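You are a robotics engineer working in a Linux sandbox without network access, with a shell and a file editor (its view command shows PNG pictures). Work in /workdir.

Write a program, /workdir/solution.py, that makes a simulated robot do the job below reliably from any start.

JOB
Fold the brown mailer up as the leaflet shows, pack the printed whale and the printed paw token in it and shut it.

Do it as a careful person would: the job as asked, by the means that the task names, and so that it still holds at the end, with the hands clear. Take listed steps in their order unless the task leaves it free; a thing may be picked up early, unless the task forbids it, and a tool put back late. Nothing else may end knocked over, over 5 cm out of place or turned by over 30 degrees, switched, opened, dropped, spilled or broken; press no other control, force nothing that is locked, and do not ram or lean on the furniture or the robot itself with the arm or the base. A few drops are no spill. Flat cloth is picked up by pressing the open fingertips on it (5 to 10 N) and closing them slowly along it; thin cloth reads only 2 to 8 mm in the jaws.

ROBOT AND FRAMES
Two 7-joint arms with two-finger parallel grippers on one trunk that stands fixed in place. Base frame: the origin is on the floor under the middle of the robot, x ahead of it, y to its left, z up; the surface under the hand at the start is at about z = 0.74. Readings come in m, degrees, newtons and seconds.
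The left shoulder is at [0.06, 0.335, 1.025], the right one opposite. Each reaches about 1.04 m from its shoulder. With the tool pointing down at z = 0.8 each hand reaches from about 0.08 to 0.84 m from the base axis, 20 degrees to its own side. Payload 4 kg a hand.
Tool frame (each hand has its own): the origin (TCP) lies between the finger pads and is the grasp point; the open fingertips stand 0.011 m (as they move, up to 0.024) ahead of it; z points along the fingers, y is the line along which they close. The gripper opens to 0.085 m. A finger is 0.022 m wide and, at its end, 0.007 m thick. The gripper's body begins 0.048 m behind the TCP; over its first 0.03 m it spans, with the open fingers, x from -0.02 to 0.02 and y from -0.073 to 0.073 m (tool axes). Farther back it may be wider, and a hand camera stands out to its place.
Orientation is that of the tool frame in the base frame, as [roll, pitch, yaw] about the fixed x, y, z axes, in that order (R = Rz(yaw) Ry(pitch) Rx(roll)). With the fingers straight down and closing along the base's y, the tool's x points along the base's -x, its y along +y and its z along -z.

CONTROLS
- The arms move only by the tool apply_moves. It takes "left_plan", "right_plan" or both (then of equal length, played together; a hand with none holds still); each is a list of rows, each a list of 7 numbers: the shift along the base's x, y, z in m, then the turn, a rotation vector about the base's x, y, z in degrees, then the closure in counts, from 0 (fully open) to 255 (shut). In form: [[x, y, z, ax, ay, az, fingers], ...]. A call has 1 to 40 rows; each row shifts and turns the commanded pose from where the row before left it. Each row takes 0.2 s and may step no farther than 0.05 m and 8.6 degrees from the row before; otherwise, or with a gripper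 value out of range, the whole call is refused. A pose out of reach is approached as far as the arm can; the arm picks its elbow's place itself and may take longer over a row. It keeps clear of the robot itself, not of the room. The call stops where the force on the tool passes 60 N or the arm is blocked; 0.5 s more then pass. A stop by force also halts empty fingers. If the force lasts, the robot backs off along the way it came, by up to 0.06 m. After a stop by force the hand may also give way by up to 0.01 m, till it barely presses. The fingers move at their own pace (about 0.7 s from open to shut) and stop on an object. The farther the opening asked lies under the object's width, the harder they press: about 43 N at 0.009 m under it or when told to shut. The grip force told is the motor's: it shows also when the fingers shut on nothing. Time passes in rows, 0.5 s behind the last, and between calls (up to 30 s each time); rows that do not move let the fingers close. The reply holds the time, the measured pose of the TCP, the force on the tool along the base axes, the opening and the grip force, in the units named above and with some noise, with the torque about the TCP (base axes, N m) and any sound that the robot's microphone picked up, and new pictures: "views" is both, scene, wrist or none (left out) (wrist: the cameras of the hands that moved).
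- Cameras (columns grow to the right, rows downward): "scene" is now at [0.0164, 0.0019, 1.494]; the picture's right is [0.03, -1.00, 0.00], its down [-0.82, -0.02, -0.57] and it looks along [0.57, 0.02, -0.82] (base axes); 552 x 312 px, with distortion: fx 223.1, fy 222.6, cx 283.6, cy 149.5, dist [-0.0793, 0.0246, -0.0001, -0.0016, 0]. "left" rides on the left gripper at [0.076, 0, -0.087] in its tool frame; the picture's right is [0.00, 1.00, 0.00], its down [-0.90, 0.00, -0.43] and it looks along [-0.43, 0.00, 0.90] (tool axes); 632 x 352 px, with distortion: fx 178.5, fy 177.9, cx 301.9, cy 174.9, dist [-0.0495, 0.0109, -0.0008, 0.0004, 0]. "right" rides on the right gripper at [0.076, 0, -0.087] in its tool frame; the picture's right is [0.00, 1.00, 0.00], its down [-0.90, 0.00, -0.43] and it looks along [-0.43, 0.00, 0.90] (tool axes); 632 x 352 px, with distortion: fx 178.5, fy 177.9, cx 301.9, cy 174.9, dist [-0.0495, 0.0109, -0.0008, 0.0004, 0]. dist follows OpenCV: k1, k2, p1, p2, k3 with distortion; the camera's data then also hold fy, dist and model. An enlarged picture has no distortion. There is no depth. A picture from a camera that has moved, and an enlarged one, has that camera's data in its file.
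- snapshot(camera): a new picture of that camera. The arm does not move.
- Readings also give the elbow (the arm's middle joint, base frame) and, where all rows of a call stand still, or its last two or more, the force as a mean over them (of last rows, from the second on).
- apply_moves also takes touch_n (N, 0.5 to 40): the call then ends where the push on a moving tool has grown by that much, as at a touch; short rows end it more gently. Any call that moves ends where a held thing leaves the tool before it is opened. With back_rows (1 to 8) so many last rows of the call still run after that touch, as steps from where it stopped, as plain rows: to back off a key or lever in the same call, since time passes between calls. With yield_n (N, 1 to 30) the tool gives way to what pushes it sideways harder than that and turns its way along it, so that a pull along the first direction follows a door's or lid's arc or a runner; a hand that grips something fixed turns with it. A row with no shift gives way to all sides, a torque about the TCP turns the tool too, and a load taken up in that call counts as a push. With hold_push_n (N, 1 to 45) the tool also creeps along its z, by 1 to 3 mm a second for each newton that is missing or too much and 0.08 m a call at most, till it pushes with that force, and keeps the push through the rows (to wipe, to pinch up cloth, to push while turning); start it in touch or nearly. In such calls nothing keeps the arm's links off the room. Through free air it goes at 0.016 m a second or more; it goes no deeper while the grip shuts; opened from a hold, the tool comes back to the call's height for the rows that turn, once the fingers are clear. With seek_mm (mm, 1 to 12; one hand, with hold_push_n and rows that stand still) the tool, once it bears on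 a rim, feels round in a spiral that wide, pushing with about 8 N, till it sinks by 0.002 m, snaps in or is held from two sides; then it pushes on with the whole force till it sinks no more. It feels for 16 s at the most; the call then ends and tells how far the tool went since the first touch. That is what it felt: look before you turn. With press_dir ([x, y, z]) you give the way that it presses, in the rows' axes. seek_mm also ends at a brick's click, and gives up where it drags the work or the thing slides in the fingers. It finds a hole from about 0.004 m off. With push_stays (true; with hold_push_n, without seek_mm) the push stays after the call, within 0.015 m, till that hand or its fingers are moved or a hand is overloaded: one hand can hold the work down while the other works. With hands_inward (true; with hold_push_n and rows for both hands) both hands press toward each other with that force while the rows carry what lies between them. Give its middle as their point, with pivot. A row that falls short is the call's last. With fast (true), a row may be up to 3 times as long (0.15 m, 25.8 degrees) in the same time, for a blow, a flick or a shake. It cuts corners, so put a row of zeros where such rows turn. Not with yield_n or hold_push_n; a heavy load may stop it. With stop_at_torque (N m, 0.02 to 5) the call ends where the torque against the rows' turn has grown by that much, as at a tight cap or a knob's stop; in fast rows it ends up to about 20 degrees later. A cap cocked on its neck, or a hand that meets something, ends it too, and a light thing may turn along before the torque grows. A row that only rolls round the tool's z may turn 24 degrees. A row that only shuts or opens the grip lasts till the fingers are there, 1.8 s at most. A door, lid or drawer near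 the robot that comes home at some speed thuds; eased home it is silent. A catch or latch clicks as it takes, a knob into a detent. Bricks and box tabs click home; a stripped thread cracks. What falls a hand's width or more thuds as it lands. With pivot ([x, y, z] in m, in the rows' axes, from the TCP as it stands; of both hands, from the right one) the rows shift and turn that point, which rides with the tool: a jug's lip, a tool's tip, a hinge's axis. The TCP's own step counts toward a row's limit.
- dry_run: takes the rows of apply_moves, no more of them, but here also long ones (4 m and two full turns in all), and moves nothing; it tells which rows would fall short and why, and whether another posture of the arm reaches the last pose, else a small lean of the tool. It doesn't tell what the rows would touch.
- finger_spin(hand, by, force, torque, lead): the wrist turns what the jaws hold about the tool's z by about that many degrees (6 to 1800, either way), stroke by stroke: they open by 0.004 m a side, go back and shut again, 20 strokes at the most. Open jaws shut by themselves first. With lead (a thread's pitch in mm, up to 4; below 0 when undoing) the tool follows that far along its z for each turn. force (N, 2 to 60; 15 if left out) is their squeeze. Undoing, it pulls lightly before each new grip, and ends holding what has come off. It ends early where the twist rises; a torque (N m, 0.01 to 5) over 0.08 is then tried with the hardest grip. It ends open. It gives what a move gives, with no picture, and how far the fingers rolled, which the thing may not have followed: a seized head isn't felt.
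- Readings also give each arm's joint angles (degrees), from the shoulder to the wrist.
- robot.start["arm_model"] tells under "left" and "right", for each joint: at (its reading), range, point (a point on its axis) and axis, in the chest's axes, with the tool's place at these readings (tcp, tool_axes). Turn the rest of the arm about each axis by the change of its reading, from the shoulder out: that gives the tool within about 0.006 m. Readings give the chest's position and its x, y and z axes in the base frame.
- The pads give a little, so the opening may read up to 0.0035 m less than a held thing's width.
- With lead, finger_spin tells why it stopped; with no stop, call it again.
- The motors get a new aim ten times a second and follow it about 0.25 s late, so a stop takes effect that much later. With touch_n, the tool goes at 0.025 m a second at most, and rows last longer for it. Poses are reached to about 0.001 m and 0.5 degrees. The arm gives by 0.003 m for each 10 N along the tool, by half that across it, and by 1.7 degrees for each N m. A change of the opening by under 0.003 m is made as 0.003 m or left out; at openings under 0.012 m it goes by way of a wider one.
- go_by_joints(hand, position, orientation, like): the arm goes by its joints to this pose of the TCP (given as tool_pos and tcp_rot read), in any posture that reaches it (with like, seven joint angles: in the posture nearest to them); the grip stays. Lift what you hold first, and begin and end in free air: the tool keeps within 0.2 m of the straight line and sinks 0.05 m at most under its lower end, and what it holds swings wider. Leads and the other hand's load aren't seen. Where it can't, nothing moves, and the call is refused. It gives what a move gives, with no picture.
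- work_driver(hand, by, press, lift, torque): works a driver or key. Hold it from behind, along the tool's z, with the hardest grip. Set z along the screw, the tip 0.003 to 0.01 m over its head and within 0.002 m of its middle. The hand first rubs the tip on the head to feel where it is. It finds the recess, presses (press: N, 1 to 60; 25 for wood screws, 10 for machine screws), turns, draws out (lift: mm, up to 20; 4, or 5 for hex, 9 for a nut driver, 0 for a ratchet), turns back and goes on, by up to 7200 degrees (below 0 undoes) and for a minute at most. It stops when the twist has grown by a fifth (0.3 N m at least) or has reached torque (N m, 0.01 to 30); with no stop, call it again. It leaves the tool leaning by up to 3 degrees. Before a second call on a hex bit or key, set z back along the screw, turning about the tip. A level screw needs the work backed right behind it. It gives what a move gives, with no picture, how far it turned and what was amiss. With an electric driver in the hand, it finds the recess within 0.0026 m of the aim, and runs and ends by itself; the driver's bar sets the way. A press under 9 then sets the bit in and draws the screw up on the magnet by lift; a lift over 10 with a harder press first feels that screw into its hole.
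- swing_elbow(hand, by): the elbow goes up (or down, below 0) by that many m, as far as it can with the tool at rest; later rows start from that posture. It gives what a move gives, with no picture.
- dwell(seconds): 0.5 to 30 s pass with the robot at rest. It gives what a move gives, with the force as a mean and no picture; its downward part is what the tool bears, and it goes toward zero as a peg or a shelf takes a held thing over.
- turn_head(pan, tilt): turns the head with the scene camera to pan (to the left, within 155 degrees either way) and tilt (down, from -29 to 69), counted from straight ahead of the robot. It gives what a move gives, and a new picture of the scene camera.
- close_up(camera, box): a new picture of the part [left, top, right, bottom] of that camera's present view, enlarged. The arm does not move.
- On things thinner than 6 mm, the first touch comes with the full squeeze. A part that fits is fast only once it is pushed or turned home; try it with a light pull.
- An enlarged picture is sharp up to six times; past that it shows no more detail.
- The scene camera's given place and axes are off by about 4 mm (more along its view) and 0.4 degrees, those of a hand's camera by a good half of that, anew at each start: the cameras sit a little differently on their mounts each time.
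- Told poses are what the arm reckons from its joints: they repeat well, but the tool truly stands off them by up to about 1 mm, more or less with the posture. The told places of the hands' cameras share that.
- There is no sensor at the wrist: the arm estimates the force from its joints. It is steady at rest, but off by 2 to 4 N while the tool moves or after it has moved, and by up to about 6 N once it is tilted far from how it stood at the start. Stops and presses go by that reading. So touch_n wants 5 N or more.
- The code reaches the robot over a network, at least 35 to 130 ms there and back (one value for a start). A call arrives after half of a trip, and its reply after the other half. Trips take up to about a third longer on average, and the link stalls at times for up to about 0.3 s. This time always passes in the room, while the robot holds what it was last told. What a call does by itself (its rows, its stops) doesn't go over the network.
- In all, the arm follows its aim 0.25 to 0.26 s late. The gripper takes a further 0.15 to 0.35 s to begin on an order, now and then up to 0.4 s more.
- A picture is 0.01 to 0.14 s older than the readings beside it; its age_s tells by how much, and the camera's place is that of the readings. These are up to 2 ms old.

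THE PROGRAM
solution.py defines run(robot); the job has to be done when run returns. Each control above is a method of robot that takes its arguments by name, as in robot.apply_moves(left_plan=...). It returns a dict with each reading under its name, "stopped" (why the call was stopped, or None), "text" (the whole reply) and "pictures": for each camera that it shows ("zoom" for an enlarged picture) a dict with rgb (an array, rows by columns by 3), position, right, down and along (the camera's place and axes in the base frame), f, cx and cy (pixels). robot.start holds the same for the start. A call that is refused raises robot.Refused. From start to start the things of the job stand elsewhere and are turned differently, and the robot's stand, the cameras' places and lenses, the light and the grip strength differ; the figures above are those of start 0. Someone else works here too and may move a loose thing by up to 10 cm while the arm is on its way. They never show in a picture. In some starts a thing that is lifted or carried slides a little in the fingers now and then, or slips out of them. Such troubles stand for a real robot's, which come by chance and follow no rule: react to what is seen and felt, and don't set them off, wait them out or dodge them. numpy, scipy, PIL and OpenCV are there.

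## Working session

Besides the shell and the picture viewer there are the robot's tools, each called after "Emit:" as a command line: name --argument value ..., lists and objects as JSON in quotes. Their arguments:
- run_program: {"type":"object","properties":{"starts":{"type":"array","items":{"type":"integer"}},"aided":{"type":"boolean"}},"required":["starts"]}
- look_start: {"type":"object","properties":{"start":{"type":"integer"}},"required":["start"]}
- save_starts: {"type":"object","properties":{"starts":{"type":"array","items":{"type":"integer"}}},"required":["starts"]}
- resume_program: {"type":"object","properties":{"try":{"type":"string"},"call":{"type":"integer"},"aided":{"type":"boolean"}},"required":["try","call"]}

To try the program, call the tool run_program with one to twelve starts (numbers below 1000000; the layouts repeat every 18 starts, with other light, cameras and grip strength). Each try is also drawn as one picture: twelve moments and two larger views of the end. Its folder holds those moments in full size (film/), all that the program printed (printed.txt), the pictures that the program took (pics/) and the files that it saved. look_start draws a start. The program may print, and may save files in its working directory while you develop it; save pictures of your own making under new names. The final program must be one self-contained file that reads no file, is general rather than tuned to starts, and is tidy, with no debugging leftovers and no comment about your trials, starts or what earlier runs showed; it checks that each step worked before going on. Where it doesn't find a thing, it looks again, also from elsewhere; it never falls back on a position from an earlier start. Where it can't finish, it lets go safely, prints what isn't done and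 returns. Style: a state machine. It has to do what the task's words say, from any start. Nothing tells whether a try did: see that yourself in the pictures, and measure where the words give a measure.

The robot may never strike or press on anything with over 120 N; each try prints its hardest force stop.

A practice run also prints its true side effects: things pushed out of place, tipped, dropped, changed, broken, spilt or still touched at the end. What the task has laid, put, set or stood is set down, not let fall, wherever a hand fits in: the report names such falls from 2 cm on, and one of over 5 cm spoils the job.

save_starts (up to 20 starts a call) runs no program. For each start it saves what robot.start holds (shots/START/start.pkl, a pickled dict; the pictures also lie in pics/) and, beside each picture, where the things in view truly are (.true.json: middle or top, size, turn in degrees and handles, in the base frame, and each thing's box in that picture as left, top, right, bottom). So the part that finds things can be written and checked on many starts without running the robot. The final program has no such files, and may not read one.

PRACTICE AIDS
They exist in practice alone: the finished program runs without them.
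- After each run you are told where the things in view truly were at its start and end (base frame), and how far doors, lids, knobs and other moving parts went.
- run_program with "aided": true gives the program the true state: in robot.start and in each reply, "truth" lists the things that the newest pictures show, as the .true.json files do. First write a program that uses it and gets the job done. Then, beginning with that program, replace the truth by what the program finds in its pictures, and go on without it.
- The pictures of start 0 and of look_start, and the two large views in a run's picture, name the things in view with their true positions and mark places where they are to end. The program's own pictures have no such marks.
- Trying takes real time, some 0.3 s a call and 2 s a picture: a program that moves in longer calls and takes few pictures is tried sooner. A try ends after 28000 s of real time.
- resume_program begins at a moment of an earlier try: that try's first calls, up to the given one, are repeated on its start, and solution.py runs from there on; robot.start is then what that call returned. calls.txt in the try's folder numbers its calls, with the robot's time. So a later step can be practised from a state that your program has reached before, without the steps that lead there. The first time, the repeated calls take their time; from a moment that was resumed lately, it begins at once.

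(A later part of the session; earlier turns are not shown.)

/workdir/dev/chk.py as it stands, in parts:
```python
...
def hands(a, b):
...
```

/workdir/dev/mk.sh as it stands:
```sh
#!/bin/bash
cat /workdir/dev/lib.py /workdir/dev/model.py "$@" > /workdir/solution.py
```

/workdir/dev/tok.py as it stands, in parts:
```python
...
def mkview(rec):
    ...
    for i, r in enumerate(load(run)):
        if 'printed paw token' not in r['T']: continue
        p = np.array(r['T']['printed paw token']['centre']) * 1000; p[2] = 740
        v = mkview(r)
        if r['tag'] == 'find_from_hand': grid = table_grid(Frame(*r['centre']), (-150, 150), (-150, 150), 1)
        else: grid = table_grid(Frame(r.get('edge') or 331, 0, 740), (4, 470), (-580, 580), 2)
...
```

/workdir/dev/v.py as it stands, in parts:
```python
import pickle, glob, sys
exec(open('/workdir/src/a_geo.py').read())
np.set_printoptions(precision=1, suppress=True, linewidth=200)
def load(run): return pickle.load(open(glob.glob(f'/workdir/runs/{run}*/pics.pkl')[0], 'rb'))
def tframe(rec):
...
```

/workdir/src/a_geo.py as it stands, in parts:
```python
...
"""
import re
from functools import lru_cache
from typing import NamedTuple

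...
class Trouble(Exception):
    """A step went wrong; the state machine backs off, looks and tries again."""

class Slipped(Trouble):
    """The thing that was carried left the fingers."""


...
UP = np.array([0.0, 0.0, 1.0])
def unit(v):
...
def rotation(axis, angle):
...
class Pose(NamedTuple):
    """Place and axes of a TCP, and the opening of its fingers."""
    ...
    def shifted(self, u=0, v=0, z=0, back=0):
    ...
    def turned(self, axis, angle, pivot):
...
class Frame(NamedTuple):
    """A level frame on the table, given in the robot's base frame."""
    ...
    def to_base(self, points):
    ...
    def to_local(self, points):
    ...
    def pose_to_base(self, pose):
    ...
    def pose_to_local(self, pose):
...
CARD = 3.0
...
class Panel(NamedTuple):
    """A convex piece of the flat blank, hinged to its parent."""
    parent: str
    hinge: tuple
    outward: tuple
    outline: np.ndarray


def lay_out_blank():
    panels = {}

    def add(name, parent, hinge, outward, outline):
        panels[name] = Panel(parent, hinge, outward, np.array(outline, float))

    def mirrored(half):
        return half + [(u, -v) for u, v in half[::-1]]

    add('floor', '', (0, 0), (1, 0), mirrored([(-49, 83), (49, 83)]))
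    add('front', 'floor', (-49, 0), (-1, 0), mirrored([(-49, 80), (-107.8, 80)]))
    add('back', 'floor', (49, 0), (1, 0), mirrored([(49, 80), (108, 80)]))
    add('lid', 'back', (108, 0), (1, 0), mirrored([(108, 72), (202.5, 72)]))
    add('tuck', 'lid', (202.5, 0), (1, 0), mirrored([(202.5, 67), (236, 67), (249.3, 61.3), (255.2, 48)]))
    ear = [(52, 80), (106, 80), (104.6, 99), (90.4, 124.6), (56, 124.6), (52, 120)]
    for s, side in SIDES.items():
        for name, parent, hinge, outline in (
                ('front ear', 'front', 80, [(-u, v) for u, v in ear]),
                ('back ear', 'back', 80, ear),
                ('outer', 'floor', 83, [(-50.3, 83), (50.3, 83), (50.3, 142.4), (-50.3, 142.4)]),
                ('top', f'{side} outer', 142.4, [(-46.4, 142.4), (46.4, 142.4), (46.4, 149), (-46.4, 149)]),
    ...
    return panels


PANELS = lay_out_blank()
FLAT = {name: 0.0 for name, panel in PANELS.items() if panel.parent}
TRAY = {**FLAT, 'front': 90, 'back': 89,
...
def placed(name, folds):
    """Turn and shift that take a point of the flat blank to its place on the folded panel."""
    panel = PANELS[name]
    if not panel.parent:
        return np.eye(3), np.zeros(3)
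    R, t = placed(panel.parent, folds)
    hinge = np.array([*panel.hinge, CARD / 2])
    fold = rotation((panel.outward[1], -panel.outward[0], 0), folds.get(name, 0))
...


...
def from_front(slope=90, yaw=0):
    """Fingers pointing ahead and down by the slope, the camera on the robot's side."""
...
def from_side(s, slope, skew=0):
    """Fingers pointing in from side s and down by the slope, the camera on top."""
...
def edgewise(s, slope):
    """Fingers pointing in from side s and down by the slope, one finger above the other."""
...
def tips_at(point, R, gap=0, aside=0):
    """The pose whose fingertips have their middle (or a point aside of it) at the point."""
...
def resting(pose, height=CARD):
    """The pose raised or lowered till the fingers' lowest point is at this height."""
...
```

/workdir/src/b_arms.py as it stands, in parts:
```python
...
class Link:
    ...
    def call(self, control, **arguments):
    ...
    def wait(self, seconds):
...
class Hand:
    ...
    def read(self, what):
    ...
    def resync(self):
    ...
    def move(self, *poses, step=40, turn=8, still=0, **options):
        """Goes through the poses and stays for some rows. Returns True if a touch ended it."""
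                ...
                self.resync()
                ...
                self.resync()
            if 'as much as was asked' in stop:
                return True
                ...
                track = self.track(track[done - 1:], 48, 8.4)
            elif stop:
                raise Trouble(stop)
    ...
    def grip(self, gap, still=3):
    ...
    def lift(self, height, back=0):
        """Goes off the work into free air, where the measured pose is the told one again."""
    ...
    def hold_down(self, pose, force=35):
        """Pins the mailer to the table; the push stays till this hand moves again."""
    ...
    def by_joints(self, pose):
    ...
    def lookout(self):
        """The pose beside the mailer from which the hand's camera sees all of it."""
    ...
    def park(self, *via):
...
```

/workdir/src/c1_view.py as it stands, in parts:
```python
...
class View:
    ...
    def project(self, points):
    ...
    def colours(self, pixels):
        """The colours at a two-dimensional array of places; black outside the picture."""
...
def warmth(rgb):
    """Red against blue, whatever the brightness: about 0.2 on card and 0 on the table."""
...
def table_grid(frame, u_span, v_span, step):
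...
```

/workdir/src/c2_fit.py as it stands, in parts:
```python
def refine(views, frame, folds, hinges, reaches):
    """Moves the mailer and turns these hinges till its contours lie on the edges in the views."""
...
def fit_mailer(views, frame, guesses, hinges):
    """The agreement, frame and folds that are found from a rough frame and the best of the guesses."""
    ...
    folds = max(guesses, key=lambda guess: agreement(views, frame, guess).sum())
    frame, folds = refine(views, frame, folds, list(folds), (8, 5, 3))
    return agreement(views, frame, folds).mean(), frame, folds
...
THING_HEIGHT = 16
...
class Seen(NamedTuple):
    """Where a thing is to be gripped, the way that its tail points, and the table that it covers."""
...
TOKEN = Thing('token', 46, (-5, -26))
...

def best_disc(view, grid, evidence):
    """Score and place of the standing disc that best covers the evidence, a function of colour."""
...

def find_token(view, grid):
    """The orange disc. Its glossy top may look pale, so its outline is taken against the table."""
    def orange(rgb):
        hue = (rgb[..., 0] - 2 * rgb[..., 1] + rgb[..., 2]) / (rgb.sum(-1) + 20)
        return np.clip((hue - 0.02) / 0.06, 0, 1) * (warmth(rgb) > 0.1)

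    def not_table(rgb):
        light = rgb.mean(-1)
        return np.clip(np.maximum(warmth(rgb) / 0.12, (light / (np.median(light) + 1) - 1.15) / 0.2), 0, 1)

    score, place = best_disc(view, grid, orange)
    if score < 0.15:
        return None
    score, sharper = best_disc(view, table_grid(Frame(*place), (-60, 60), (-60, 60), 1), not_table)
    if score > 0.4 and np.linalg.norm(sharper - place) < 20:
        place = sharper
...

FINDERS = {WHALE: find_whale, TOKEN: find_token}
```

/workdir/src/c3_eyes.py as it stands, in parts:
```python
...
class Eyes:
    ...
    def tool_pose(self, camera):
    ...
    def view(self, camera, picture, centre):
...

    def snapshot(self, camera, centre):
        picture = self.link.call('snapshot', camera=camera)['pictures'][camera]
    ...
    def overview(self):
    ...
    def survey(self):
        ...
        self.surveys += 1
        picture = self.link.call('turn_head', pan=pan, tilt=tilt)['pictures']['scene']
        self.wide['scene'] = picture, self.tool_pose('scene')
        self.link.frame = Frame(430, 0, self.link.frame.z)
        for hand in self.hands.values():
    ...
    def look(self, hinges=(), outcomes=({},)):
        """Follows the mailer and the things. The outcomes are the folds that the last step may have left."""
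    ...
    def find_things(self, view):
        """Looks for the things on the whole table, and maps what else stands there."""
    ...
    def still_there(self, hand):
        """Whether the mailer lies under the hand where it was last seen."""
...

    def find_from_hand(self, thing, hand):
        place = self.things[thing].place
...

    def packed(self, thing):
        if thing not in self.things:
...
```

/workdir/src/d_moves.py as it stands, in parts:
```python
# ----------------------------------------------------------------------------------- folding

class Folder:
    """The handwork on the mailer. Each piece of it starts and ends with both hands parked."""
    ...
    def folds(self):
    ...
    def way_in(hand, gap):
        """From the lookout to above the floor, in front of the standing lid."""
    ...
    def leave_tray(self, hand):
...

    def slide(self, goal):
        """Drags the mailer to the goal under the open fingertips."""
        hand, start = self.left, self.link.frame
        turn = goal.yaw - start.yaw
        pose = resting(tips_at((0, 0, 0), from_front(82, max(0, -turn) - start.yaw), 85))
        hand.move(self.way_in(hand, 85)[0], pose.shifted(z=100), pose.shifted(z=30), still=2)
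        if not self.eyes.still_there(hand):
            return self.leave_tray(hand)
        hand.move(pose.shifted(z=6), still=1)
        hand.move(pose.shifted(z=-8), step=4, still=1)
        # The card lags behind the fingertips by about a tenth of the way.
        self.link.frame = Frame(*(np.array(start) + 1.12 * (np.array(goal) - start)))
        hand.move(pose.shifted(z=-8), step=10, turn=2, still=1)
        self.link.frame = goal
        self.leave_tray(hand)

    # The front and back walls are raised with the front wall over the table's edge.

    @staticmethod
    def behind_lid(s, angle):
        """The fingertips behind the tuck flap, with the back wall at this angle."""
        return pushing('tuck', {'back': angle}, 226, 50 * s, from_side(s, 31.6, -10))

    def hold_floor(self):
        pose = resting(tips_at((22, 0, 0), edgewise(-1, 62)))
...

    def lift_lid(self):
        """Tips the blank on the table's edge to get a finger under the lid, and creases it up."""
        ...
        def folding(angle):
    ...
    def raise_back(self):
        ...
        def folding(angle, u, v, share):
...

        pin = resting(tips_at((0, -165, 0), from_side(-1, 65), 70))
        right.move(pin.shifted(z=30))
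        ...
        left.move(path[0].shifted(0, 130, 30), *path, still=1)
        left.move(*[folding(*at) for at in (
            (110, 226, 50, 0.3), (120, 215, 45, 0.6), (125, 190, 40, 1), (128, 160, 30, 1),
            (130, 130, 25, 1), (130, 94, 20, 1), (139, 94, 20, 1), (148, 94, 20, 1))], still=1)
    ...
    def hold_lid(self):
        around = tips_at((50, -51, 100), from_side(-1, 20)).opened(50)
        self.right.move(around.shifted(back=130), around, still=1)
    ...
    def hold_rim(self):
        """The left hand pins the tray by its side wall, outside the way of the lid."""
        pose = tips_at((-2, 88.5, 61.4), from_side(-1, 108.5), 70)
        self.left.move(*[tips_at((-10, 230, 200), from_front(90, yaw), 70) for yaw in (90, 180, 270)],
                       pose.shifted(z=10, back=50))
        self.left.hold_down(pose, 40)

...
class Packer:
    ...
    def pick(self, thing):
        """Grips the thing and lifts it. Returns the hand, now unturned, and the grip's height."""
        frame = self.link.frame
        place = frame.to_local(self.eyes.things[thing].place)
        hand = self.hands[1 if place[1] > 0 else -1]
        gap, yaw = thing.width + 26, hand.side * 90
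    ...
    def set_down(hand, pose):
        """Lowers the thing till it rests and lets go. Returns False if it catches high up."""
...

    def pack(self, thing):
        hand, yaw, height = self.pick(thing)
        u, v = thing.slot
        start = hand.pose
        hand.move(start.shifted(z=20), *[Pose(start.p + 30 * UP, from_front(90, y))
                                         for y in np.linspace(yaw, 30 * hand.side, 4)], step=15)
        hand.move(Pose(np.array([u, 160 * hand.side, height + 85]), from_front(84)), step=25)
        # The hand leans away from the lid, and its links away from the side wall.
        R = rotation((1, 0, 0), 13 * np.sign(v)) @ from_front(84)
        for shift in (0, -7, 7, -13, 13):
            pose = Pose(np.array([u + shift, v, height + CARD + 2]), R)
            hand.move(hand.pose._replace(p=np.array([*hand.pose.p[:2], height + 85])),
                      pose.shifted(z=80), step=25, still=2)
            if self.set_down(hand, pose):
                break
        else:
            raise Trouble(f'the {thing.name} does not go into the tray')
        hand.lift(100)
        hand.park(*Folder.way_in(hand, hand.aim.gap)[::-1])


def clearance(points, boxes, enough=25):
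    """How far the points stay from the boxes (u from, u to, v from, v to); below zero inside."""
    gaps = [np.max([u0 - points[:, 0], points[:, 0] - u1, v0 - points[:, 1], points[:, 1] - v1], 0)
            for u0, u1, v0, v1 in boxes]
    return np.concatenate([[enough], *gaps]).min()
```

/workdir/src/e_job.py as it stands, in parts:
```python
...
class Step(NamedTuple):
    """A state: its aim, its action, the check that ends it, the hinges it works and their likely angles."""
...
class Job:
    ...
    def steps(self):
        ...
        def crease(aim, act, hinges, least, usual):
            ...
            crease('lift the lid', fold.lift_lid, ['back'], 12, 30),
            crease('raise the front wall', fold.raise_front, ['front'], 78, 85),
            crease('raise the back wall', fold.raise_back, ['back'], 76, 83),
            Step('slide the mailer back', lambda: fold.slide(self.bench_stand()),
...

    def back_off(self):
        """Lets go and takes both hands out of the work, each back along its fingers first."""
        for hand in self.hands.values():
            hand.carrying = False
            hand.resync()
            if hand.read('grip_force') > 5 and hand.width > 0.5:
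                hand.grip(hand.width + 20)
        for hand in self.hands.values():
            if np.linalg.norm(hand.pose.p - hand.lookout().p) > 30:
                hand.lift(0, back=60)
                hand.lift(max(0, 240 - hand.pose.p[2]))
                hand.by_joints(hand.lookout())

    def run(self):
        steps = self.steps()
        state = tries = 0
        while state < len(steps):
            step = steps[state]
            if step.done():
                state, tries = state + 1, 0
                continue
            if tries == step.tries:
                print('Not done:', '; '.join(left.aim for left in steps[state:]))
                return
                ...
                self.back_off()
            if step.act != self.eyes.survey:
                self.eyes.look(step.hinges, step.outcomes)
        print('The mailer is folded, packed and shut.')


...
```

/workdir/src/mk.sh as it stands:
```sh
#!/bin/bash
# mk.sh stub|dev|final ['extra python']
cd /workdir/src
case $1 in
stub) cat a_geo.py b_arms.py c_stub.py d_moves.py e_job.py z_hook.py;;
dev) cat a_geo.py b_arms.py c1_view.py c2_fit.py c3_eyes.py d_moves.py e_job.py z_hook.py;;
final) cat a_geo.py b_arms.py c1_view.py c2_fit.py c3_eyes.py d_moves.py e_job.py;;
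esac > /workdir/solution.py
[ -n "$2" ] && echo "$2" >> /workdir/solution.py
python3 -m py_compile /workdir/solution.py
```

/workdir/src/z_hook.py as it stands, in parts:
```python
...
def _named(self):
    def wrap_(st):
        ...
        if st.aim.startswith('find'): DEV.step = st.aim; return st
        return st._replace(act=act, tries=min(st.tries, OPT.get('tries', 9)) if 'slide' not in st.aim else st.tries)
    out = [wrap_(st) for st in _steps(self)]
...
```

```bash
cd /workdir; cat > tmp/t.py <<'E'
exec(open('/workdir/dev/tok.py').read().split("if __name__")[0])
ims=[]
for run in ('051_start15','051_start8','051_start12','051_start16','051_start1','051_start5'):
    r=[r for r in load(run) if r['tag']=='overview'][-1]; v=mkview(r)
    grid = table_grid(Frame(r.get('edge') or 331, 0, 740), (4, 470), (-580, 580), 2)
    im=np.clip(v.colours(v.project(grid)),0,255).astype(np.uint8)[::-1,::-1].copy()
    s=find_token(v,grid)
    if s: cv2.circle(im,(int((580-s.place[1])/2),int((grid[-1,0,0]-s.place[0])/2)),20,(255,0,255),1)
    ims.append(im)
cv2.imwrite('tmp/sheet.png',np.vstack([np.hstack(ims[i:i+2]) for i in (0,2,4)])[...,::-1])
E
python3 tmp/t.py
```

```text
(no output)
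```

View /workdir/tmp/sheet.png

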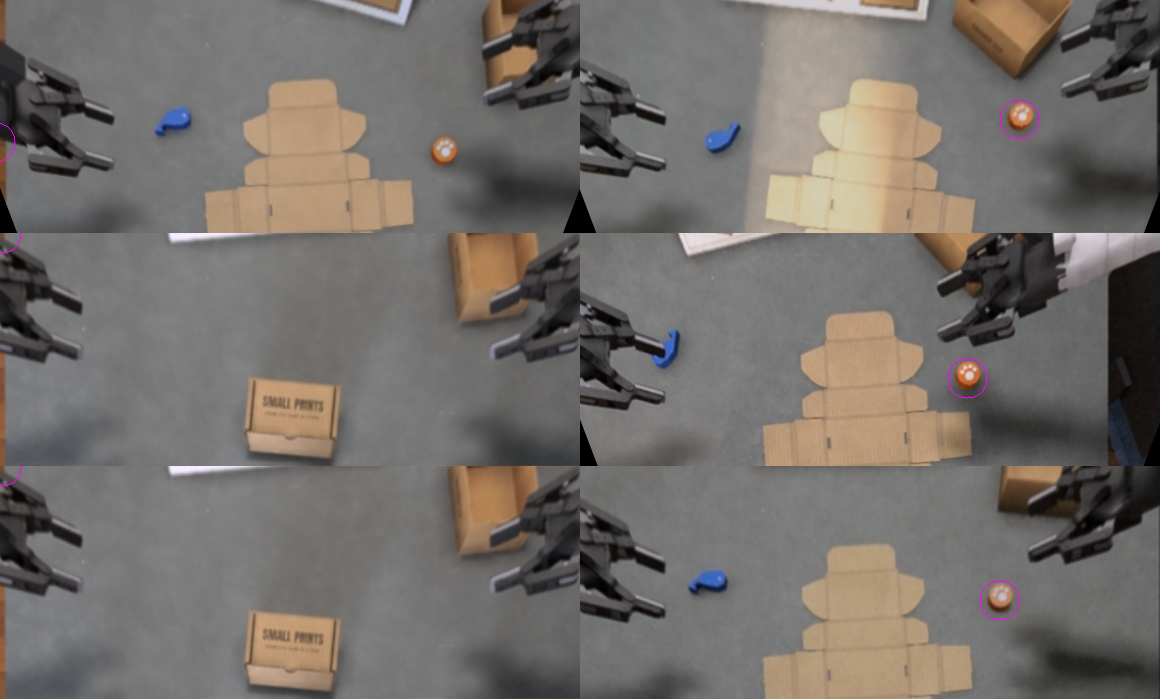

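```bash
cd /workdir; python3 - <<'E'
p='src/c2_fit.py'; s=open(p).read()
i=s.index("def best_disc"); j=s.index("def find_token")
s=s[:i]+'''def best_disc(view, grid, evidence, sectors):
    """Score and place of the standing disc that shows the evidence in each sector, and none round it."""
    step = grid[1, 0, 0] - grid[0, 0, 0]
    shown = np.mean([evidence(view.colours(view.project(grid + height * UP)))
                     for height in (0, THING_HEIGHT)], 0).astype(np.float32)
    u, v = np.meshgrid(*[np.arange(-(38 // step), 38 // step + 1) * step] * 2)
    radius, sector = np.hypot(u, v), np.floor(np.arctan2(u, v) / (2 * np.pi) * sectors) % sectors

    def shares(zone):
        parts = [(zone & (sector == k)).astype(np.float32) for k in range(sectors)]
        return [cv2.filter2D(shown, -1, part / part.sum(), borderType=cv2.BORDER_REPLICATE) for part in parts]

    scores = (np.min(shares(radius <= TOKEN.width / 2), 0)
              - np.max(shares((radius > TOKEN.width / 2 + 1) & (radius < 38)), 0))
    return scores.max(), grid[np.unravel_index(scores.argmax(), scores.shape)]


'''+s[j:]
s=s.replace("best_disc(view, grid, orange)","best_disc(view, grid, orange, 4)").replace("not_table)\n","not_table, 1)\n")
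open(p,'w').write(s)
E
cat > dev/tok2.py <<'E'
exec(open('/workdir/dev/tok.py').read().split("if __name__")[0])
for run in sys.argv[1:]:
    out = []
    for i, r in enumerate(load(run)):
        if 'printed paw token' not in r['T'] or r['tag'] not in ('overview', 'find_from_hand'): continue
        p = np.array(r['T']['printed paw token']['centre']) * 1000; p[2] = 740
        v = mkview(r)
        if r['tag'] == 'find_from_hand':
            if 'token' not in r['step']: continue
            grid = table_grid(Frame(*r['centre']), (-150, 150), (-150, 150), 1)
        else: grid = table_grid(Frame(r.get('edge') or 331, 0, 740), (4, 470), (-580, 580), 2)
        sc, pl = best_disc(v, grid, orange, 4); s = find_token(v, grid)
        away = np.linalg.norm(grid - p, axis=-1) > 45
        sc2, pl2 = best_disc(v, grid, lambda c: orange(c) * away, 4)
        out.append(f"{r['tag'][0]}{sc:.2f}/{np.linalg.norm(s.place - p) if s else -1:.0f}/{sc2:.2f}".replace('0.', '.'))
    print(run, ' '.join(out))
E
python3 dev/tok2.py 051_start15 051_start8 051_start12 051_start16 051_start1/ 051_start5 044 050 2>&1 | tail -12
```

```text
051_start15 o.14/-1/.03 o.12/-1/.04 o.10/-1/.04 o.11/-1/.02 o.12/-1/.04 o.11/-1/.06 o.11/-1/.02
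051_start8 o.13/-1/.01 o.19/2/.03 o.17/2/.03 o.18/2/.02 o.19/2/.02 o.18/2/.04 o.18/2/.02
051_start12 o.30/5/.18 o.28/5/.09 o.29/5/.07 o.28/5/.08 o.28/5/.05 o.29/5/.03 o.28/5/.10 o.29/5/.07 o.28/5/.05 o.28/5/.06 o.29/5/.07 o.28/5/.05 o.28/5/.05 f.57/4/.04 f.45/2/.00 f.38/2/.00 o.42/9/.05 o.41/8/.08 o.42/9/.06 o.46/9/.05 o.05/-1/.05
051_start16 o.30/12/.06 o.39/3/.04 o.39/3/.05 o.39/3/.03 o.38/3/.03 o.38/3/.03 o.39/3/.02
Traceback (most recent call last):
  File "/workdir/dev/tok2.py", line 4, in <module>
    for i, r in enumerate(load(run)):
                          ~~~~^^^^^
  File "<string>", line 4, in load
IndexError: list index out of range
```

```bash
cd /workdir; sed -i 's#runs/{run}\*/pics.pkl.)\[0\]#runs/{run}/pics.pkl'"'"') + glob.glob(f'"'"'/workdir/runs/{run}*/pics.pkl'"'"'))[0]#; s#open(glob.glob(f./workdir/runs/{run}/#open((glob.glob(f'"'"'/workdir/runs/{run}/#' dev/v.py; grep "def load" dev/v.py; cat > tmp/t.py <<'E'
exec(open('/workdir/dev/tok.py').read().split("if __name__")[0])
def st(c):
    hue=(c[:,0]-2*c[:,1]+c[:,2])/(c.sum(-1)+20); w=warmth(c); q=lambda x:'/'.join(f'{v:.2f}' for v in np.percentile(x,(10,50,90)))
    return f'w{q(w)} r{q(hue/np.maximum(w,.05))}'.replace('0.','.')
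for run in ('051_start15','051_start8','051_start12','051_start16','051_start1','051_start5','044'):
    r=[r for r in load(run) if r['tag']=='overview'][1]; v=mkview(r)
    p = np.array(r['T']['printed paw token']['centre']) * 1000; p[2] = 748
    a=np.linspace(0,6.28,40); ring=p+19*np.stack([np.cos(a),np.sin(a),0*a],1)
    card=table_grid(tframe(r),(-40,40),(-60,60),8).reshape(-1,3)
    print(run[4:],'TOK',st(v.colours(v.project(ring[None]))[0]),'CARD',st(v.colours(v.project(card[None]))[0]),end=' ')
    if 'shipping box' in r['T']:
        b=table_grid(Frame(*(np.array(r['T']['shipping box']['centre'])*1000)),(-50,50),(-50,50),8).reshape(-1,3); c=v.colours(v.project(b[None]))[0]; print('BOX',st(c[warmth(c)>.1]),end='')
    print()
E
python3 tmp/t.py
```

```text
def load(run): return pickle.load(open((glob.glob(f'/workdir/runs/{run}/pics.pkl') + glob.glob(f'/workdir/runs/{run}*/pics.pkl'))[0], 'rb'))
start15 TOK w.05/.30/.35 r.05/.15/.20 CARD w.13/.13/.13 r-.02/-.00/.02 BOX w.13/.20/.21 r.01/.03/.10
start8 TOK w.09/.27/.40 r.21/.26/.29 CARD w.07/.10/.14 r-.54/-.35/.01 BOX w.19/.20/.23 r.01/.03/.08
start12 TOK w.10/.37/.43 r.23/.28/.60 CARD w.13/.13/.14 r-.01/.01/.03 BOX w.17/.22/.23 r.02/.06/.14
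start16 TOK w.16/.37/.41 r.27/.30/.32 CARD w.13/.13/.14 r-.04/-.01/.02 
start1 TOK w.05/.24/.43 r.13/.20/.23 CARD w.13/.13/.13 r-.05/-.03/-.02 BOX w.15/.19/.21 r-.01/.03/.10
start5 TOK w.06/.20/.32 r.15/.22/.50 CARD w.11/.12/.12 r-.13/-.10/-.06 
 TOK w.09/.28/.33 r-.05/.15/.19 CARD w.14/.15/.16 r-.04/-.01/.02 BOX w.19/.20/.30 r.00/.03/.11
```

```bash
cd /workdir; python3 - <<'E'
p='src/c2_fit.py'; s=open(p).read()
i=s.index("def find_token"); j=s.index("    def not_table")
s=s[:i]+'''def orange(rgb):
    """From 0 to 1, how clearly a colour is warm and redder than card, however pale it is."""
    warm = warmth(rgb)
    hue = (rgb[..., 0] - 2 * rgb[..., 1] + rgb[..., 2]) / (rgb.sum(-1) + 20) / np.maximum(warm, 0.05)
    return np.clip((hue - 0.04) / 0.08, 0, 1) * np.clip((warm - 0.06) / 0.1, 0, 1)


def find_token(view, grid):
    """The orange disc. Its glossy top may look pale, so its outline is taken against the table."""
'''+s[j:]
open(p,'w').write(s)
p='dev/tok.py'; s=open(p).read()
i=s.index("def orange"); j=s.index("if __name__"); open(p,'w').write(s[:i]+s[j:])
E
python3 dev/tok2.py 051_start15 051_start8 051_start12 051_start16 051_start1 051_start5 044 050 2>&1 | tail -12
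```

```text
051_start15 o.23/277/.23 o.12/-1/.07 o.12/-1/.09 o.12/-1/.09 o.12/-1/.09 o.12/-1/.06 o.12/-1/.05
051_start8 o.30/9/.10 o.30/2/.20 o.29/2/.12 o.30/2/.15 o.30/2/.08 o.29/2/.22 o.30/2/.09
051_start12 o.31/797/.31 o.35/195/.35 o.23/5/.18 o.22/5/.13 o.22/5/.15 o.22/5/.20 o.24/192/.24 o.22/5/.22 o.23/5/.15 o.23/5/.16 o.23/5/.21 o.23/5/.16 o.23/5/.18 f.56/4/.01 f.46/2/.11 f.38/2/.09 o.20/528/.20 o.31/8/.22 o.34/7/.22 o.33/9/.12 o.17/414/.17
051_start16 o.41/12/.16 o.43/3/.17 o.44/3/.18 o.43/3/.11 o.43/3/.13 o.43/3/.16 o.43/3/.17
051_start1 o.19/746/.19 o.19/2/.17 o.19/2/.17 o.19/2/.17 o.19/2/.17 o.19/2/.17 o.19/2/.17
051_start5 o.37/728/.37 o.25/0/.10 o.25/0/.03 o.25/0/.16 o.25/0/.07 o.25/0/.04 o.25/0/.04
044 o.25/2/.21 o.25/2/.23 o.25/2/.24 o.24/205/.24 f.26/6/.19 f.15/-1/.15 f.28/6/.13 o.27/5/.23 o.48/4/.23 o.51/5/.24 o.48/4/.23 o.24/461/.24
050 o.28/206/.28 o.24/206/.24 o.28/205/.28
```

```bash
cd /workdir; cat > tmp/t.py <<'E'
exec(open('/workdir/dev/tok.py').read().split("if __name__")[0])
ims=[]
def crop(r):
    v=mkview(r); p = np.array(r['T']['printed paw token']['centre']) * 1000; p[2] = 748
    g=table_grid(Frame(*p),(-50,50),(-50,50),0.8); c=v.colours(v.project(g))[::-1,::-1]
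    ims.append(np.vstack([np.clip(c,0,255), np.repeat(orange(c)[...,None]*255,3,2)]).astype(np.uint8))
for run in ('051_start15','051_start8','051_start12','051_start16','051_start1','051_start5','044'):
    crop([r for r in load(run) if r['tag']=='overview'][1])
for run in ('051_start12','044'):
    R=load(run)
    for r in R:
        if r['tag']=='find_from_hand' and 'token' in r['step']: crop(r)
    crop([r for r in R if r['tag']=='overview'][-3])
while len(ims)%8: ims.append(ims[0]*0)
cv2.imwrite('tmp/sheet.png',np.vstack([np.hstack(ims[i:i+8]) for i in (0,8)])[...,::-1])
E
python3 tmp/t.py
```

```text
(no output)
```

View /workdir/tmp/sheet.png

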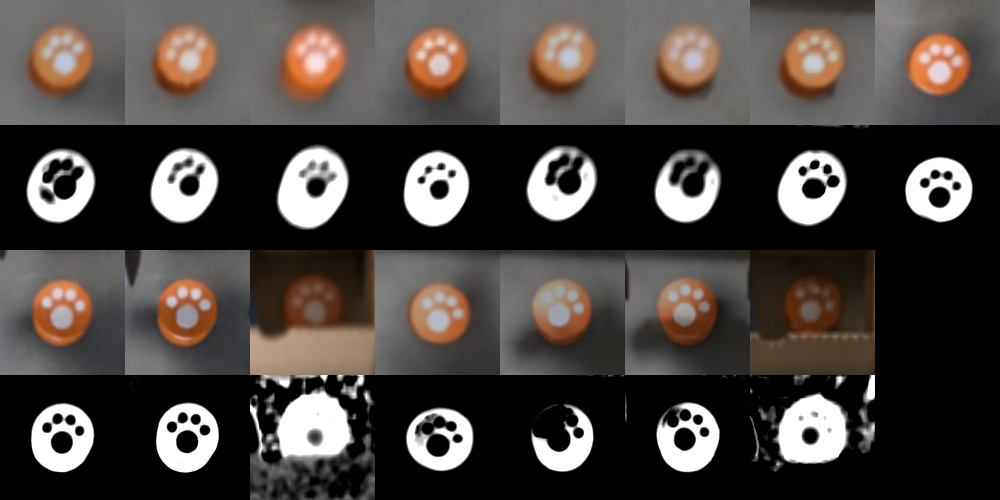

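```bash
cd /workdir; python3 - <<'E'
p='src/c2_fit.py'; s=open(p).read()
i=s.index("def best_disc"); j=s.index("FINDERS = ")
s=s[:i]+'''def orange(rgb):
    """Whether a colour is warm and redder than card, however pale it is."""
    redness = (rgb[..., 0] - 2 * rgb[..., 1] + rgb[..., 2]) / (rgb.sum(-1) + 20)
    return (warmth(rgb) > 0.11) & (redness > 0.08 * warmth(rgb)) & (rgb.mean(-1) > 20)


def find_token(view, grid):
    """The round orange patch of the right size. Glare may hide a part, so its hull is taken."""
    step = grid[1, 0, 0] - grid[0, 0, 0]
    patches = orange(view.colours(view.project(grid + THING_HEIGHT / 2 * UP))).astype(np.uint8)
    patches = cv2.morphologyEx(patches, cv2.MORPH_OPEN, np.ones((3, 3)))
    best = (0.86, None)
    for contour in cv2.findContours(patches, cv2.RETR_EXTERNAL, cv2.CHAIN_APPROX_NONE)[0]:
        hull = cv2.convexHull(contour)
        (column, row), sizes, _ = cv2.minAreaRect(hull)
        area = cv2.contourArea(hull)
        whole = contour.min() > 0 and (contour.max((0, 1)) < np.array(patches.shape[::-1]) - 1).all()
        if whole and 34 < min(sizes) * step < 60 and max(sizes) * step < 74 and cv2.contourArea(contour) > 0.5 * area:
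            roundness = 4 * np.pi * area / cv2.arcLength(hull, True) ** 2
            best = max(best, (roundness, (round(row), round(column))), key=lambda result: result[0])
    if best[1] is None:
        return None
    place = grid[best[1]]
    cover = table_grid(Frame(*place), (-24, 25), (-24, 25), 4).reshape(-1, 3)
    return Seen(place, 0, cover[np.linalg.norm(cover - place, axis=1) < 24])


'''+s[j:]
open(p,'w').write(s)
E
cat > dev/tok2.py <<'E'
exec(open('/workdir/dev/tok.py').read().split("if __name__")[0])
for run in sys.argv[1:]:
    out = []
    for i, r in enumerate(load(run)):
        if 'printed paw token' not in r['T'] or r['tag'] not in ('overview', 'find_from_hand'): continue
        p = np.array(r['T']['printed paw token']['centre']) * 1000; p[2] = 740
        v = mkview(r)
        if r['tag'] == 'find_from_hand':
            if 'token' not in r['step']: continue
            grid = table_grid(Frame(*r['centre']), (-150, 150), (-150, 150), 1)
        else: grid = table_grid(Frame(r.get('edge') or 331, 0, 740), (4, 470), (-580, 580), 2)
        s = find_token(v, grid)
        out.append(f"{r['tag'][0].replace('o','')}{np.linalg.norm(s.place - p) if s else -1:.0f}")
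    print(run, ' '.join(out))
E
python3 dev/tok2.py 051_start15 051_start8 051_start12 051_start16 051_start1 051_start5 044 050 2>&1 | tail -12
```

```text
051_start15 -1 1 1 2 1 1 1
051_start8 9 2 2 2 2 2 2
051_start12 1 2 2 2 2 2 2 2 2 2 2 2 2 f2 f1 f0 -1 8 9 9 -1
051_start16 12 2 0 2 2 0 0
051_start1 0 3 3 3 3 3 3
051_start5 4 5 5 5 5 5 7
044 1 1 1 1 f3 f6 f1 -1 2 5 4 -1
050 10 -1 8
```

```bash
cd /workdir; python3 - <<'E'
p='src/c2_fit.py'; s=open(p).read()
s=s.replace("""    patches = cv2.morphologyEx(patches, cv2.MORPH_OPEN, np.ones((3, 3)))
    best = (0.86""","""    for change, size in ((cv2.MORPH_CLOSE, 3), (cv2.MORPH_OPEN, 3)):
        patches = cv2.morphologyEx(patches, change, np.ones((size, size)))
    best = (0.86""").replace("""    for change, size in ((cv2.MORPH_CLOSE, 3), (cv2.MORPH_OPEN, 3)):
        patches = cv2.morphologyEx(patches, change, np.ones((size, size)))""","""    for change in (cv2.MORPH_CLOSE, cv2.MORPH_OPEN):
        patches = cv2.morphologyEx(patches, change, np.ones((3, 3)))""").replace("> 0.5 * area","> 0.4 * area")
open(p,'w').write(s)
E
python3 dev/tok2.py 051_start15 051_start8 051_start12 051_start16 051_start1 051_start5 044 050 2>&1 | tail -12;  cat > tmp/t.py <<'E'
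exec(open('/workdir/dev/tok.py').read().split("if __name__")[0])
ims=[]
def crop(r):
    v=mkview(r); p = np.array(r['T']['printed paw token']['centre']) * 1000; p[2] = 748
    g=table_grid(Frame(*p),(-80,80),(-80,80),1); c=v.colours(v.project(g))[::-1,::-1]
    ims.append(np.vstack([np.clip(c,0,255), np.repeat(orange(c)[...,None]*255,3,2)]).astype(np.uint8))
O=lambda run:[r for r in load(run) if r['tag']=='overview']
crop(O('051_start15')[0]); crop(O('051_start12')[13]); crop(O('044')[4]); crop(O('050')[1]); crop(O('051_start5')[6])
cv2.imwrite('tmp/sheet.png',np.hstack(ims)[...,::-1])
E
python3 tmp/t.py
```

```text
051_start15 -1 1 1 2 1 1 1
051_start8 9 2 2 2 2 2 2
051_start12 1 2 2 2 2 2 2 2 2 2 2 2 2 f2 f1 f0 -1 9 11 -1 -1
051_start16 12 2 0 2 2 0 0
051_start1 2 3 3 3 3 3 3
051_start5 371 5 5 5 5 5 7
044 1 1 1 1 f3 f6 f1 -1 2 5 4 -1
050 8 8 8
```

View /workdir/tmp/sheet.png

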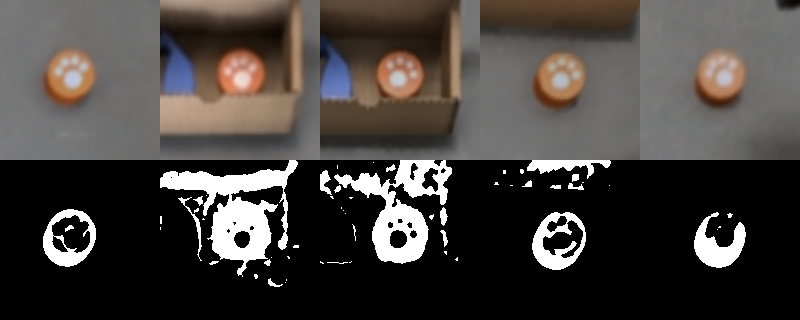

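```bash
cd /workdir; python3 - <<'E'
p='src/c2_fit.py'; s=open(p).read()
i=s.index("def orange"); j=s.index("FINDERS = ")
s=s[:i]+'''def round_patches(mask, step):
    """The filled hull of each patch of the token's size and shape that lies wholly in the mask."""
    mask = cv2.morphologyEx(mask.astype(np.uint8), cv2.MORPH_OPEN, np.ones((3, 3)))
    for contour in cv2.findContours(mask, cv2.RETR_LIST, cv2.CHAIN_APPROX_NONE)[0]:
        hull = cv2.convexHull(contour)
        narrow, wide = step * np.sort(cv2.minAreaRect(hull)[1])
        area = cv2.contourArea(hull)
        whole = contour.min() > 0 and (contour.max((0, 1)) < np.array(mask.shape[::-1]) - 1).all()
        if (whole and 34 < narrow < 60 and wide < 74 and cv2.contourArea(contour) > 0.4 * area
                and 4 * np.pi * area > 0.86 * cv2.arcLength(hull, True) ** 2):
            yield cv2.fillConvexPoly(np.zeros_like(mask), hull, 1) > 0


def find_token(view, grid):
    """The round patch that is redder than card. On the table warmth outlines it, next to card redness."""
    rgb = view.colours(view.project(grid + THING_HEIGHT / 2 * UP))
    warm, red = warmth(rgb), (rgb[..., 0] - 2 * rgb[..., 1] + rgb[..., 2]) / (rgb.sum(-1) + 20)
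    for least_warmth, least_red in ((0.09, -1), (0.14, 0), (0.14, 0.1), (0.14, 0.16), (0.14, 0.22)):
        for patch in round_patches((warm > least_warmth) & (red > least_red * warm), grid[1, 0, 0] - grid[0, 0, 0]):
            if warm[patch].mean() > 0.12 and red[patch].mean() > 0.1 * warm[patch].mean():
                return Seen(grid[patch].mean(0), 0, grid[patch])
    return None


'''+s[j:]
open(p,'w').write(s)
s=s.replace("            if warm[patch].mean()","            DBG.append(f'{least_red}:{warm[patch].mean():.2f},{red[patch].mean()/warm[patch].mean():.2f}')\n            if warm[patch].mean()")
open('tmp/c2dbg.py','w').write(s)
E
python3 dev/tok2.py 051_start15 051_start8 051_start12 051_start16 051_start1 051_start5 044 050 2>&1 | tail -12; sed -e 's#^for run in#exec(open("/workdir/tmp/c2dbg.py").read()); DBG=[]\nfor run in#' -e "s#    print(run, ' '.join(out))#    print(run, ' '.join(sorted(set(DBG))).replace('0.','.')); DBG.clear()#" dev/tok2.py > tmp/t.py; python3 tmp/t.py 051_start15 051_start8 051_start12 051_start16 051_start1 051_start5 044
```

```text
051_start15 10 1 1 1 1 1 1
051_start8 10 3 3 3 3 3 3
051_start12 1 1 1 1 1 1 1 1 1 1 1 1 1 f3 f0 f0 10 8 8 10 -1
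051_start16 12 2 2 2 2 2 2
051_start1 2 3 3 3 3 3 3
051_start5 6 0 1 1 0 1 1
044 1 1 1 1 f3 f2 f1 5 4 5 5 -1
050 1 1 1
051_start15 -1:.17,.19 -1:.18,.21 -1:.18,.22
051_start8 -1:.20,.26 -1:.21,.28 -1:.21,.29
051_start12 -1:.09,.05 -1:.09,.06 -1:.09,.07 -1:.09,.08 -1:.09,.10 -1:.22,.35 -1:.23,.34 -1:.23,.35 -1:.24,.34 -1:.26,.32 .16:.28,.31 .1:.22,.33 .1:.28,.28 .1:.28,.29
051_start16 -1:.23,.29 -1:.25,.31
051_start1 -1:.18,.22 -1:.18,.23
051_start5 -1:.15,.26 -1:.16,.26 -1:.16,.27
044 -1:.17,.27 -1:.17,.31 -1:.20,.19 -1:.20,.20 -1:.23,.31 .1:.20,.28 .1:.30,.25 .1:.30,.26 .1:.31,.25
```

```bash
cd /workdir; python3 - <<'E'
def cut(s, a, b, new):
    i=s.index(a); j=s.index(b, i); return s[:i]+new+s[j:]
def rep(s, a, b):
    assert a in s, a; return s.replace(a, b)
p='src/c2_fit.py'; s=open(p).read()
s=rep(s,"warm[patch].mean() > 0.12 and red[patch].mean() > 0.1 * ","warm[patch].mean() > 0.11 and red[patch].mean() > 0.13 * ")
s=rep(s,"refine(views, frame, folds, list(folds), (8, 5, 3))","refine(views, frame, folds, [name for name in folds if name != 'floor'], (8, 5, 3))")
open(p,'w').write(s)

p='src/a_geo.py'; s=open(p).read()
s=rep(s,"add('floor', '', (0, 0), (1, 0),","add('floor', '', (49, 0), (-1, 0),")
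s=rep(s,"FLAT = {name: 0.0 for name, panel in PANELS.items() if panel.parent}","FLAT = dict.fromkeys(PANELS, 0.0)")
s=cut(s,"    panel = PANELS[name]\n    if not panel.parent","    hinge = np.array",'''    if not name:
        return np.eye(3), np.zeros(3)
    panel = PANELS[name]
    R, t = placed(panel.parent, folds)
''')
s=rep(s,'"""A convex piece of the flat blank, hinged to its parent."""','"""A convex piece of the flat blank, hinged to its parent. The floor may tip up on its back edge."""')
open(p,'w').write(s)

p='src/d_moves.py'; s=open(p).read()
s=cut(s,"    def slide(self, goal):","    # The front and back walls",'''    def slide(self, goal):
        """Drags the mailer to the goal under the open fingertips."""
        hand, start = self.left, self.link.frame
        # The card lags behind the fingertips, turns only while it travels, and swings when pulled sideways.
        way = (np.array(goal) - start) * (1.09, 1.09, 0, 1.5)
        way[3] += 0.055 * way[1] * (self.folds['back'] < 50)
        bend = way / 2
        if np.hypot(*way[:2]) < 12 * max(1, min(5, abs(way[3]))):
            bend[0] += 40 if goal.x < self.eyes.edge + 70 else -30
        way[:2] += 3 * unit((way - bend)[:2])
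        pose = resting(tips_at((0, 0, 0), from_front(82, max(0, -way[3]) - start.yaw), 85))
        hand.move(self.way_in(hand, 85)[0], pose.shifted(z=100), pose.shifted(z=30), still=2)
        if self.eyes.still_there(hand):
            hand.move(pose.shifted(z=6), still=1)
            hand.move(pose.shifted(z=-8), step=4, still=1)
            hand.move(*[start.pose_to_local(Frame(*(start + shift)).pose_to_base(pose.shifted(z=-8)))
                        for shift in (bend, way)], step=10, turn=2, still=1)
            self.link.frame = goal
        self.leave_tray(hand)

''')
s=cut(s,"        pin = resting(tips_at((0, -165, 0)","        left.move(*[folding(*at) for at in (\n            (110",'''        # Half folded, the blank may have tipped back on to its lid: a finger props the lid up meanwhile.
        path = [self.behind_lid(1, a) for a in np.linspace(max(self.folds['back'] - 12, 6), 100, 9)]
        self.hold_floor(15)
        left.move(path[0].shifted(0, 130, 30), *path[:2], still=1)
        right.lift(50)
        pin = resting(tips_at((0, -165, 0), from_side(-1, 65), 55))
        right.move(pin.shifted(z=50), pin.shifted(z=25))
        right.hold_down(pin)
        left.move(*path[2:], still=1)
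''')
s=cut(s,"    def hold_floor(self):","    def lift_lid",'''    def hold_floor(self, force=35):
        pose = resting(tips_at((22, 0, 0), edgewise(-1, 62)))
        self.right.move(pose.shifted(z=90), pose.shifted(z=25))
        self.right.hold_down(pose, force)

''')
s=rep(s,"tips_at((50, -51, 100), from_side(-1, 20))","tips_at((50, -58, 100), from_side(-1, 20))")
s=rep(s,"from_side(-1, 108.5), 70)","from_side(-1, 108.5), 52)")
s=s.replace("from_front(90, yaw), 70) for yaw in","from_front(90, yaw), 52) for yaw in")
s=rep(s,"self.left.hold_down(pose, 40)","self.left.hold_down(pose)")
s=cut(s,"    def pack(self, thing):","def clearance",'''    def pack(self, thing):
        hand, yaw, height = self.pick(thing)
        u, v = thing.slot
        start = hand.pose
        way = [start.shifted(z=20), *[Pose(start.p + 30 * UP, from_front(90, y))
                                      for y in np.linspace(yaw, 30 * hand.side, 4)]]
        way.append(Pose(np.array([u, 160 * hand.side, height + 85]), from_front(84)))
        hand.move(*way[:-1], step=15)
        hand.move(way[-1], step=25)
        # The hand leans away from the lid, and its links away from the side wall.
        R = rotation((1, 0, 0), 13 * np.sign(v)) @ from_front(84)
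        for shift in (0, -7, 7, -13, 13):
            pose = Pose(np.array([u + shift, v, height + CARD + 2]), R)
            hand.move(pose.shifted(z=80), step=25, still=2)
            if self.set_down(hand, pose):
                break
            hand.move(hand.pose.shifted(z=height + 85 - hand.pose.p[2]), step=15)
        else:
            hand.move(*way[::-1], step=20)
            self.set_down(hand, start.shifted(z=-12))
            raise Trouble(f'the {thing.name} does not go into the tray')
        self.eyes.put(thing, self.link.frame.to_base((u + shift, v, 0)))
        hand.lift(100)
        hand.park(*Folder.way_in(hand, hand.aim.gap)[::-1])


''')
open(p,'w').write(s)

p='src/c3_eyes.py'; s=open(p).read()
s=cut(s,"    def find_from_hand","    def packed",'''    def search_table(self):
        """Looks for the things again with the hands out of the way and the head turned."""
        for hand in self.hands.values():
            hand.move(hand.lookout().shifted(-40, 120 * hand.side, 60), still=2)
        for pan in (-14, 14, 0):
            self.turn_head(pan, 56)
            self.find_things(self.overview())
        for hand in self.hands.values():
            hand.park()

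    def find_from_hand(self, thing, hand):
        place = self.things[thing].place
        seen = FINDERS[thing](self.snapshot(hand.name, place), table_grid(Frame(*place), (-150, 150), (-150, 150), 1))
        if not seen:
            del self.things[thing]
            raise Trouble(f'the {thing.name} is not under the hand')
        self.things[thing] = seen
        return seen

    def put(self, thing, place):
        """Notes where a thing was let go, till a picture shows it elsewhere."""
        self.things[thing] = Seen(place, 0, place[None])

''')
s=rep(s,'''        picture = self.link.call('turn_head', pan=pan, tilt=tilt)['pictures']['scene']
        self.wide['scene'] = picture, self.tool_pose('scene')
''','''        self.turn_head(pan, tilt)
''')
s=rep(s,'''    def snapshot(self''','''    def turn_head(self, pan, tilt):
        picture = self.link.call('turn_head', pan=pan, tilt=tilt)['pictures']['scene']
        self.wide['scene'] = picture, self.tool_pose('scene')

    def snapshot(self''')
open(p,'w').write(s)

p='src/d_moves.py'; s=open(p).read()
s=rep(s,'''        frame = self.link.frame
        place = frame.to_local(self.eyes.things[thing].place)
''','''        if thing not in self.eyes.things:
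            self.eyes.search_table()
        if thing not in self.eyes.things:
            raise Trouble(f'the {thing.name} is not in sight')
        frame = self.link.frame
        place = frame.to_local(self.eyes.things[thing].place)
''')
open(p,'w').write(s)

p='src/e_job.py'; s=open(p).read()
s=rep(s,"            crease('raise the front wall', fold.raise_front, ['front'], 78, 85),","""            Step('raise the front wall', fold.raise_front, lambda: eyes.folds['front'] >= 78, ['front'],
                 [{'front': 85, 'floor': 0}, {'front': 85, 'floor': 28}]),""")
s=rep(s,"            crease('raise the back wall', fold.raise_back, ['back'], 76, 83),","""            Step('raise the back wall', fold.raise_back, lambda: eyes.folds['back'] >= 76, ['back'],
                 [{'back': 83, 'floor': 0}]),""")
open(p,'w').write(s)
E
cat > tmp/t.py <<'E'
exec(open('/workdir/dev/tok.py').read().split("if __name__")[0])
R=load('051_start12')
for i,r in enumerate(R):
    if 'creases' in r and 'front wall' in r['step']:
        views=[mkview(x) for x in R[i:i+3]]; b={**FLAT,**r['belief']}
        fit,fr,f=fit_mailer(views,Frame(*r['frame']),[{**b,'front':85,'floor':0},{**b,'front':85,'floor':28}],['front'])
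        print(fit,fr,{k:round(v) for k,v in f.items() if abs(v)>2})
E
python3 tmp/t.py
```

```text
0.874535906361422 Frame(x=np.float64(483.0588792830808), y=np.float64(-2.5300511250944595), z=np.float64(740.6043561744732), yaw=np.float64(1.805673773998413)) {'floor': 28, 'front': 82, 'back': 28}
```

```bash
cd /workdir; cat > dev/ed.py <<'E'
def cut(s, a, b, new):
    i=s.index(a); j=s.index(b, i); return s[:i]+new+s[j:]
def rep(s, a, b):
    assert a in s, a; return s.replace(a, b)
class edit:
    def __init__(self, name): self.p=f'/workdir/src/{name}.py'; self.s=open(self.p).read()
    def rep(self, a, b): self.s=rep(self.s,a,b); return self
    def cut(self, a, b, new): self.s=cut(self.s,a,b,new); return self
    def save(self): open(self.p,'w').write(self.s)
E
python3 - <<'E'
exec(open('/workdir/dev/ed.py').read())
edit('d_moves').cut("        # Half folded, the blank","        pin = resting(tips_at((0, -165",'''        # Half folded, the blank tips back on to its lid unless one hand or the other keeps it from that.
        path = [self.behind_lid(1, a) for a in np.linspace(max(self.folds['back'] - 12, 6), 100, 9)]
        tippy = self.folds['back'] < 50
        if tippy:
            self.hold_floor(15)
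        left.move(path[0].shifted(0, 130, 30), *path[:2], still=1)
        if tippy:
            right.lift(50)
''').save()
edit('b_arms').cut("            if 'as much as was asked' in stop:","            elif stop:",'''            if self.carrying and (self.width < 10 or 'held thing left' in stop):
                self.link.wait(1)
                if self.width < 10:
                    self.carrying = False
                    raise Trouble(f'the thing slipped out of the {self.name} hand')
            if 'as much as was asked' in stop:
                return True
            if 'held thing left' in stop:
                # Loose card that springs off a finger reads as a lost grip: go on.
                track = self.track(track[done - 1:], 48, 8.4)
''').save()
edit('a_geo').cut("class Slipped","# ------------","").rep("import re\n","import re\nfrom contextlib import suppress\n").save()
edit('e_job').cut("    def back_off(self):","    def run(self):",'''    def back_off(self):
        """Sets down what is carried, lets go and takes both hands out of the work."""
        for hand in self.hands.values():
            hand.resync()
            with suppress(Trouble):
                if hand.carrying:
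                    hand.move(hand.pose.shifted(z=22 - hand.pose.p[2]), step=5, touch_n=7)
            hand.carrying = False
            with suppress(Trouble):
                if hand.read('grip_force') > 5 and hand.width > 0.5:
                    hand.grip(hand.width + 12)
        for hand in self.hands.values():
            if np.linalg.norm(hand.pose.p - hand.lookout().p) > 30:
                with suppress(Trouble):
                    hand.lift(10, back=60)
                with suppress(Trouble):
                    hand.lift(max(0, 270 - hand.pose.p[2]))
                    hand.move(hand.pose._replace(p=hand.lookout().p + 60 * UP))
                with suppress(Trouble):
                    hand.by_joints(hand.lookout())
                    hand.park()

''').rep("""            if step.act != self.eyes.survey:
                self.eyes.look(step.hinges, step.outcomes)
""","""            if step.act != self.eyes.survey:
                with suppress(Trouble):
                    self.eyes.look(step.hinges, step.outcomes)
""").save()
E
src/mk.sh dev "OPT.update(truth=0, tries=2, print=0)"; sed -i 's/open(.log.txt., .w.).write(.\\n..join(s.log) + .\\n.)/&/' src/z_hook.py; python3 - <<'E'
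exec(open('/workdir/dev/ed.py').read())
edit('z_hook').rep("if 'slide' not in st.aim else st.tries","if st.aim[:4] not in ('slid', 'pack') else st.tries").save()
edit('e_job').rep("""print('Not done:', '; '.join(left.aim for left in steps[state:]))""","""print('Not done:', '; '.join(left.aim for left in steps[state:]))""").save()
E
src/mk.sh dev "OPT.update(truth=0, tries=2, print=0)"
```

```text
(no output)
```

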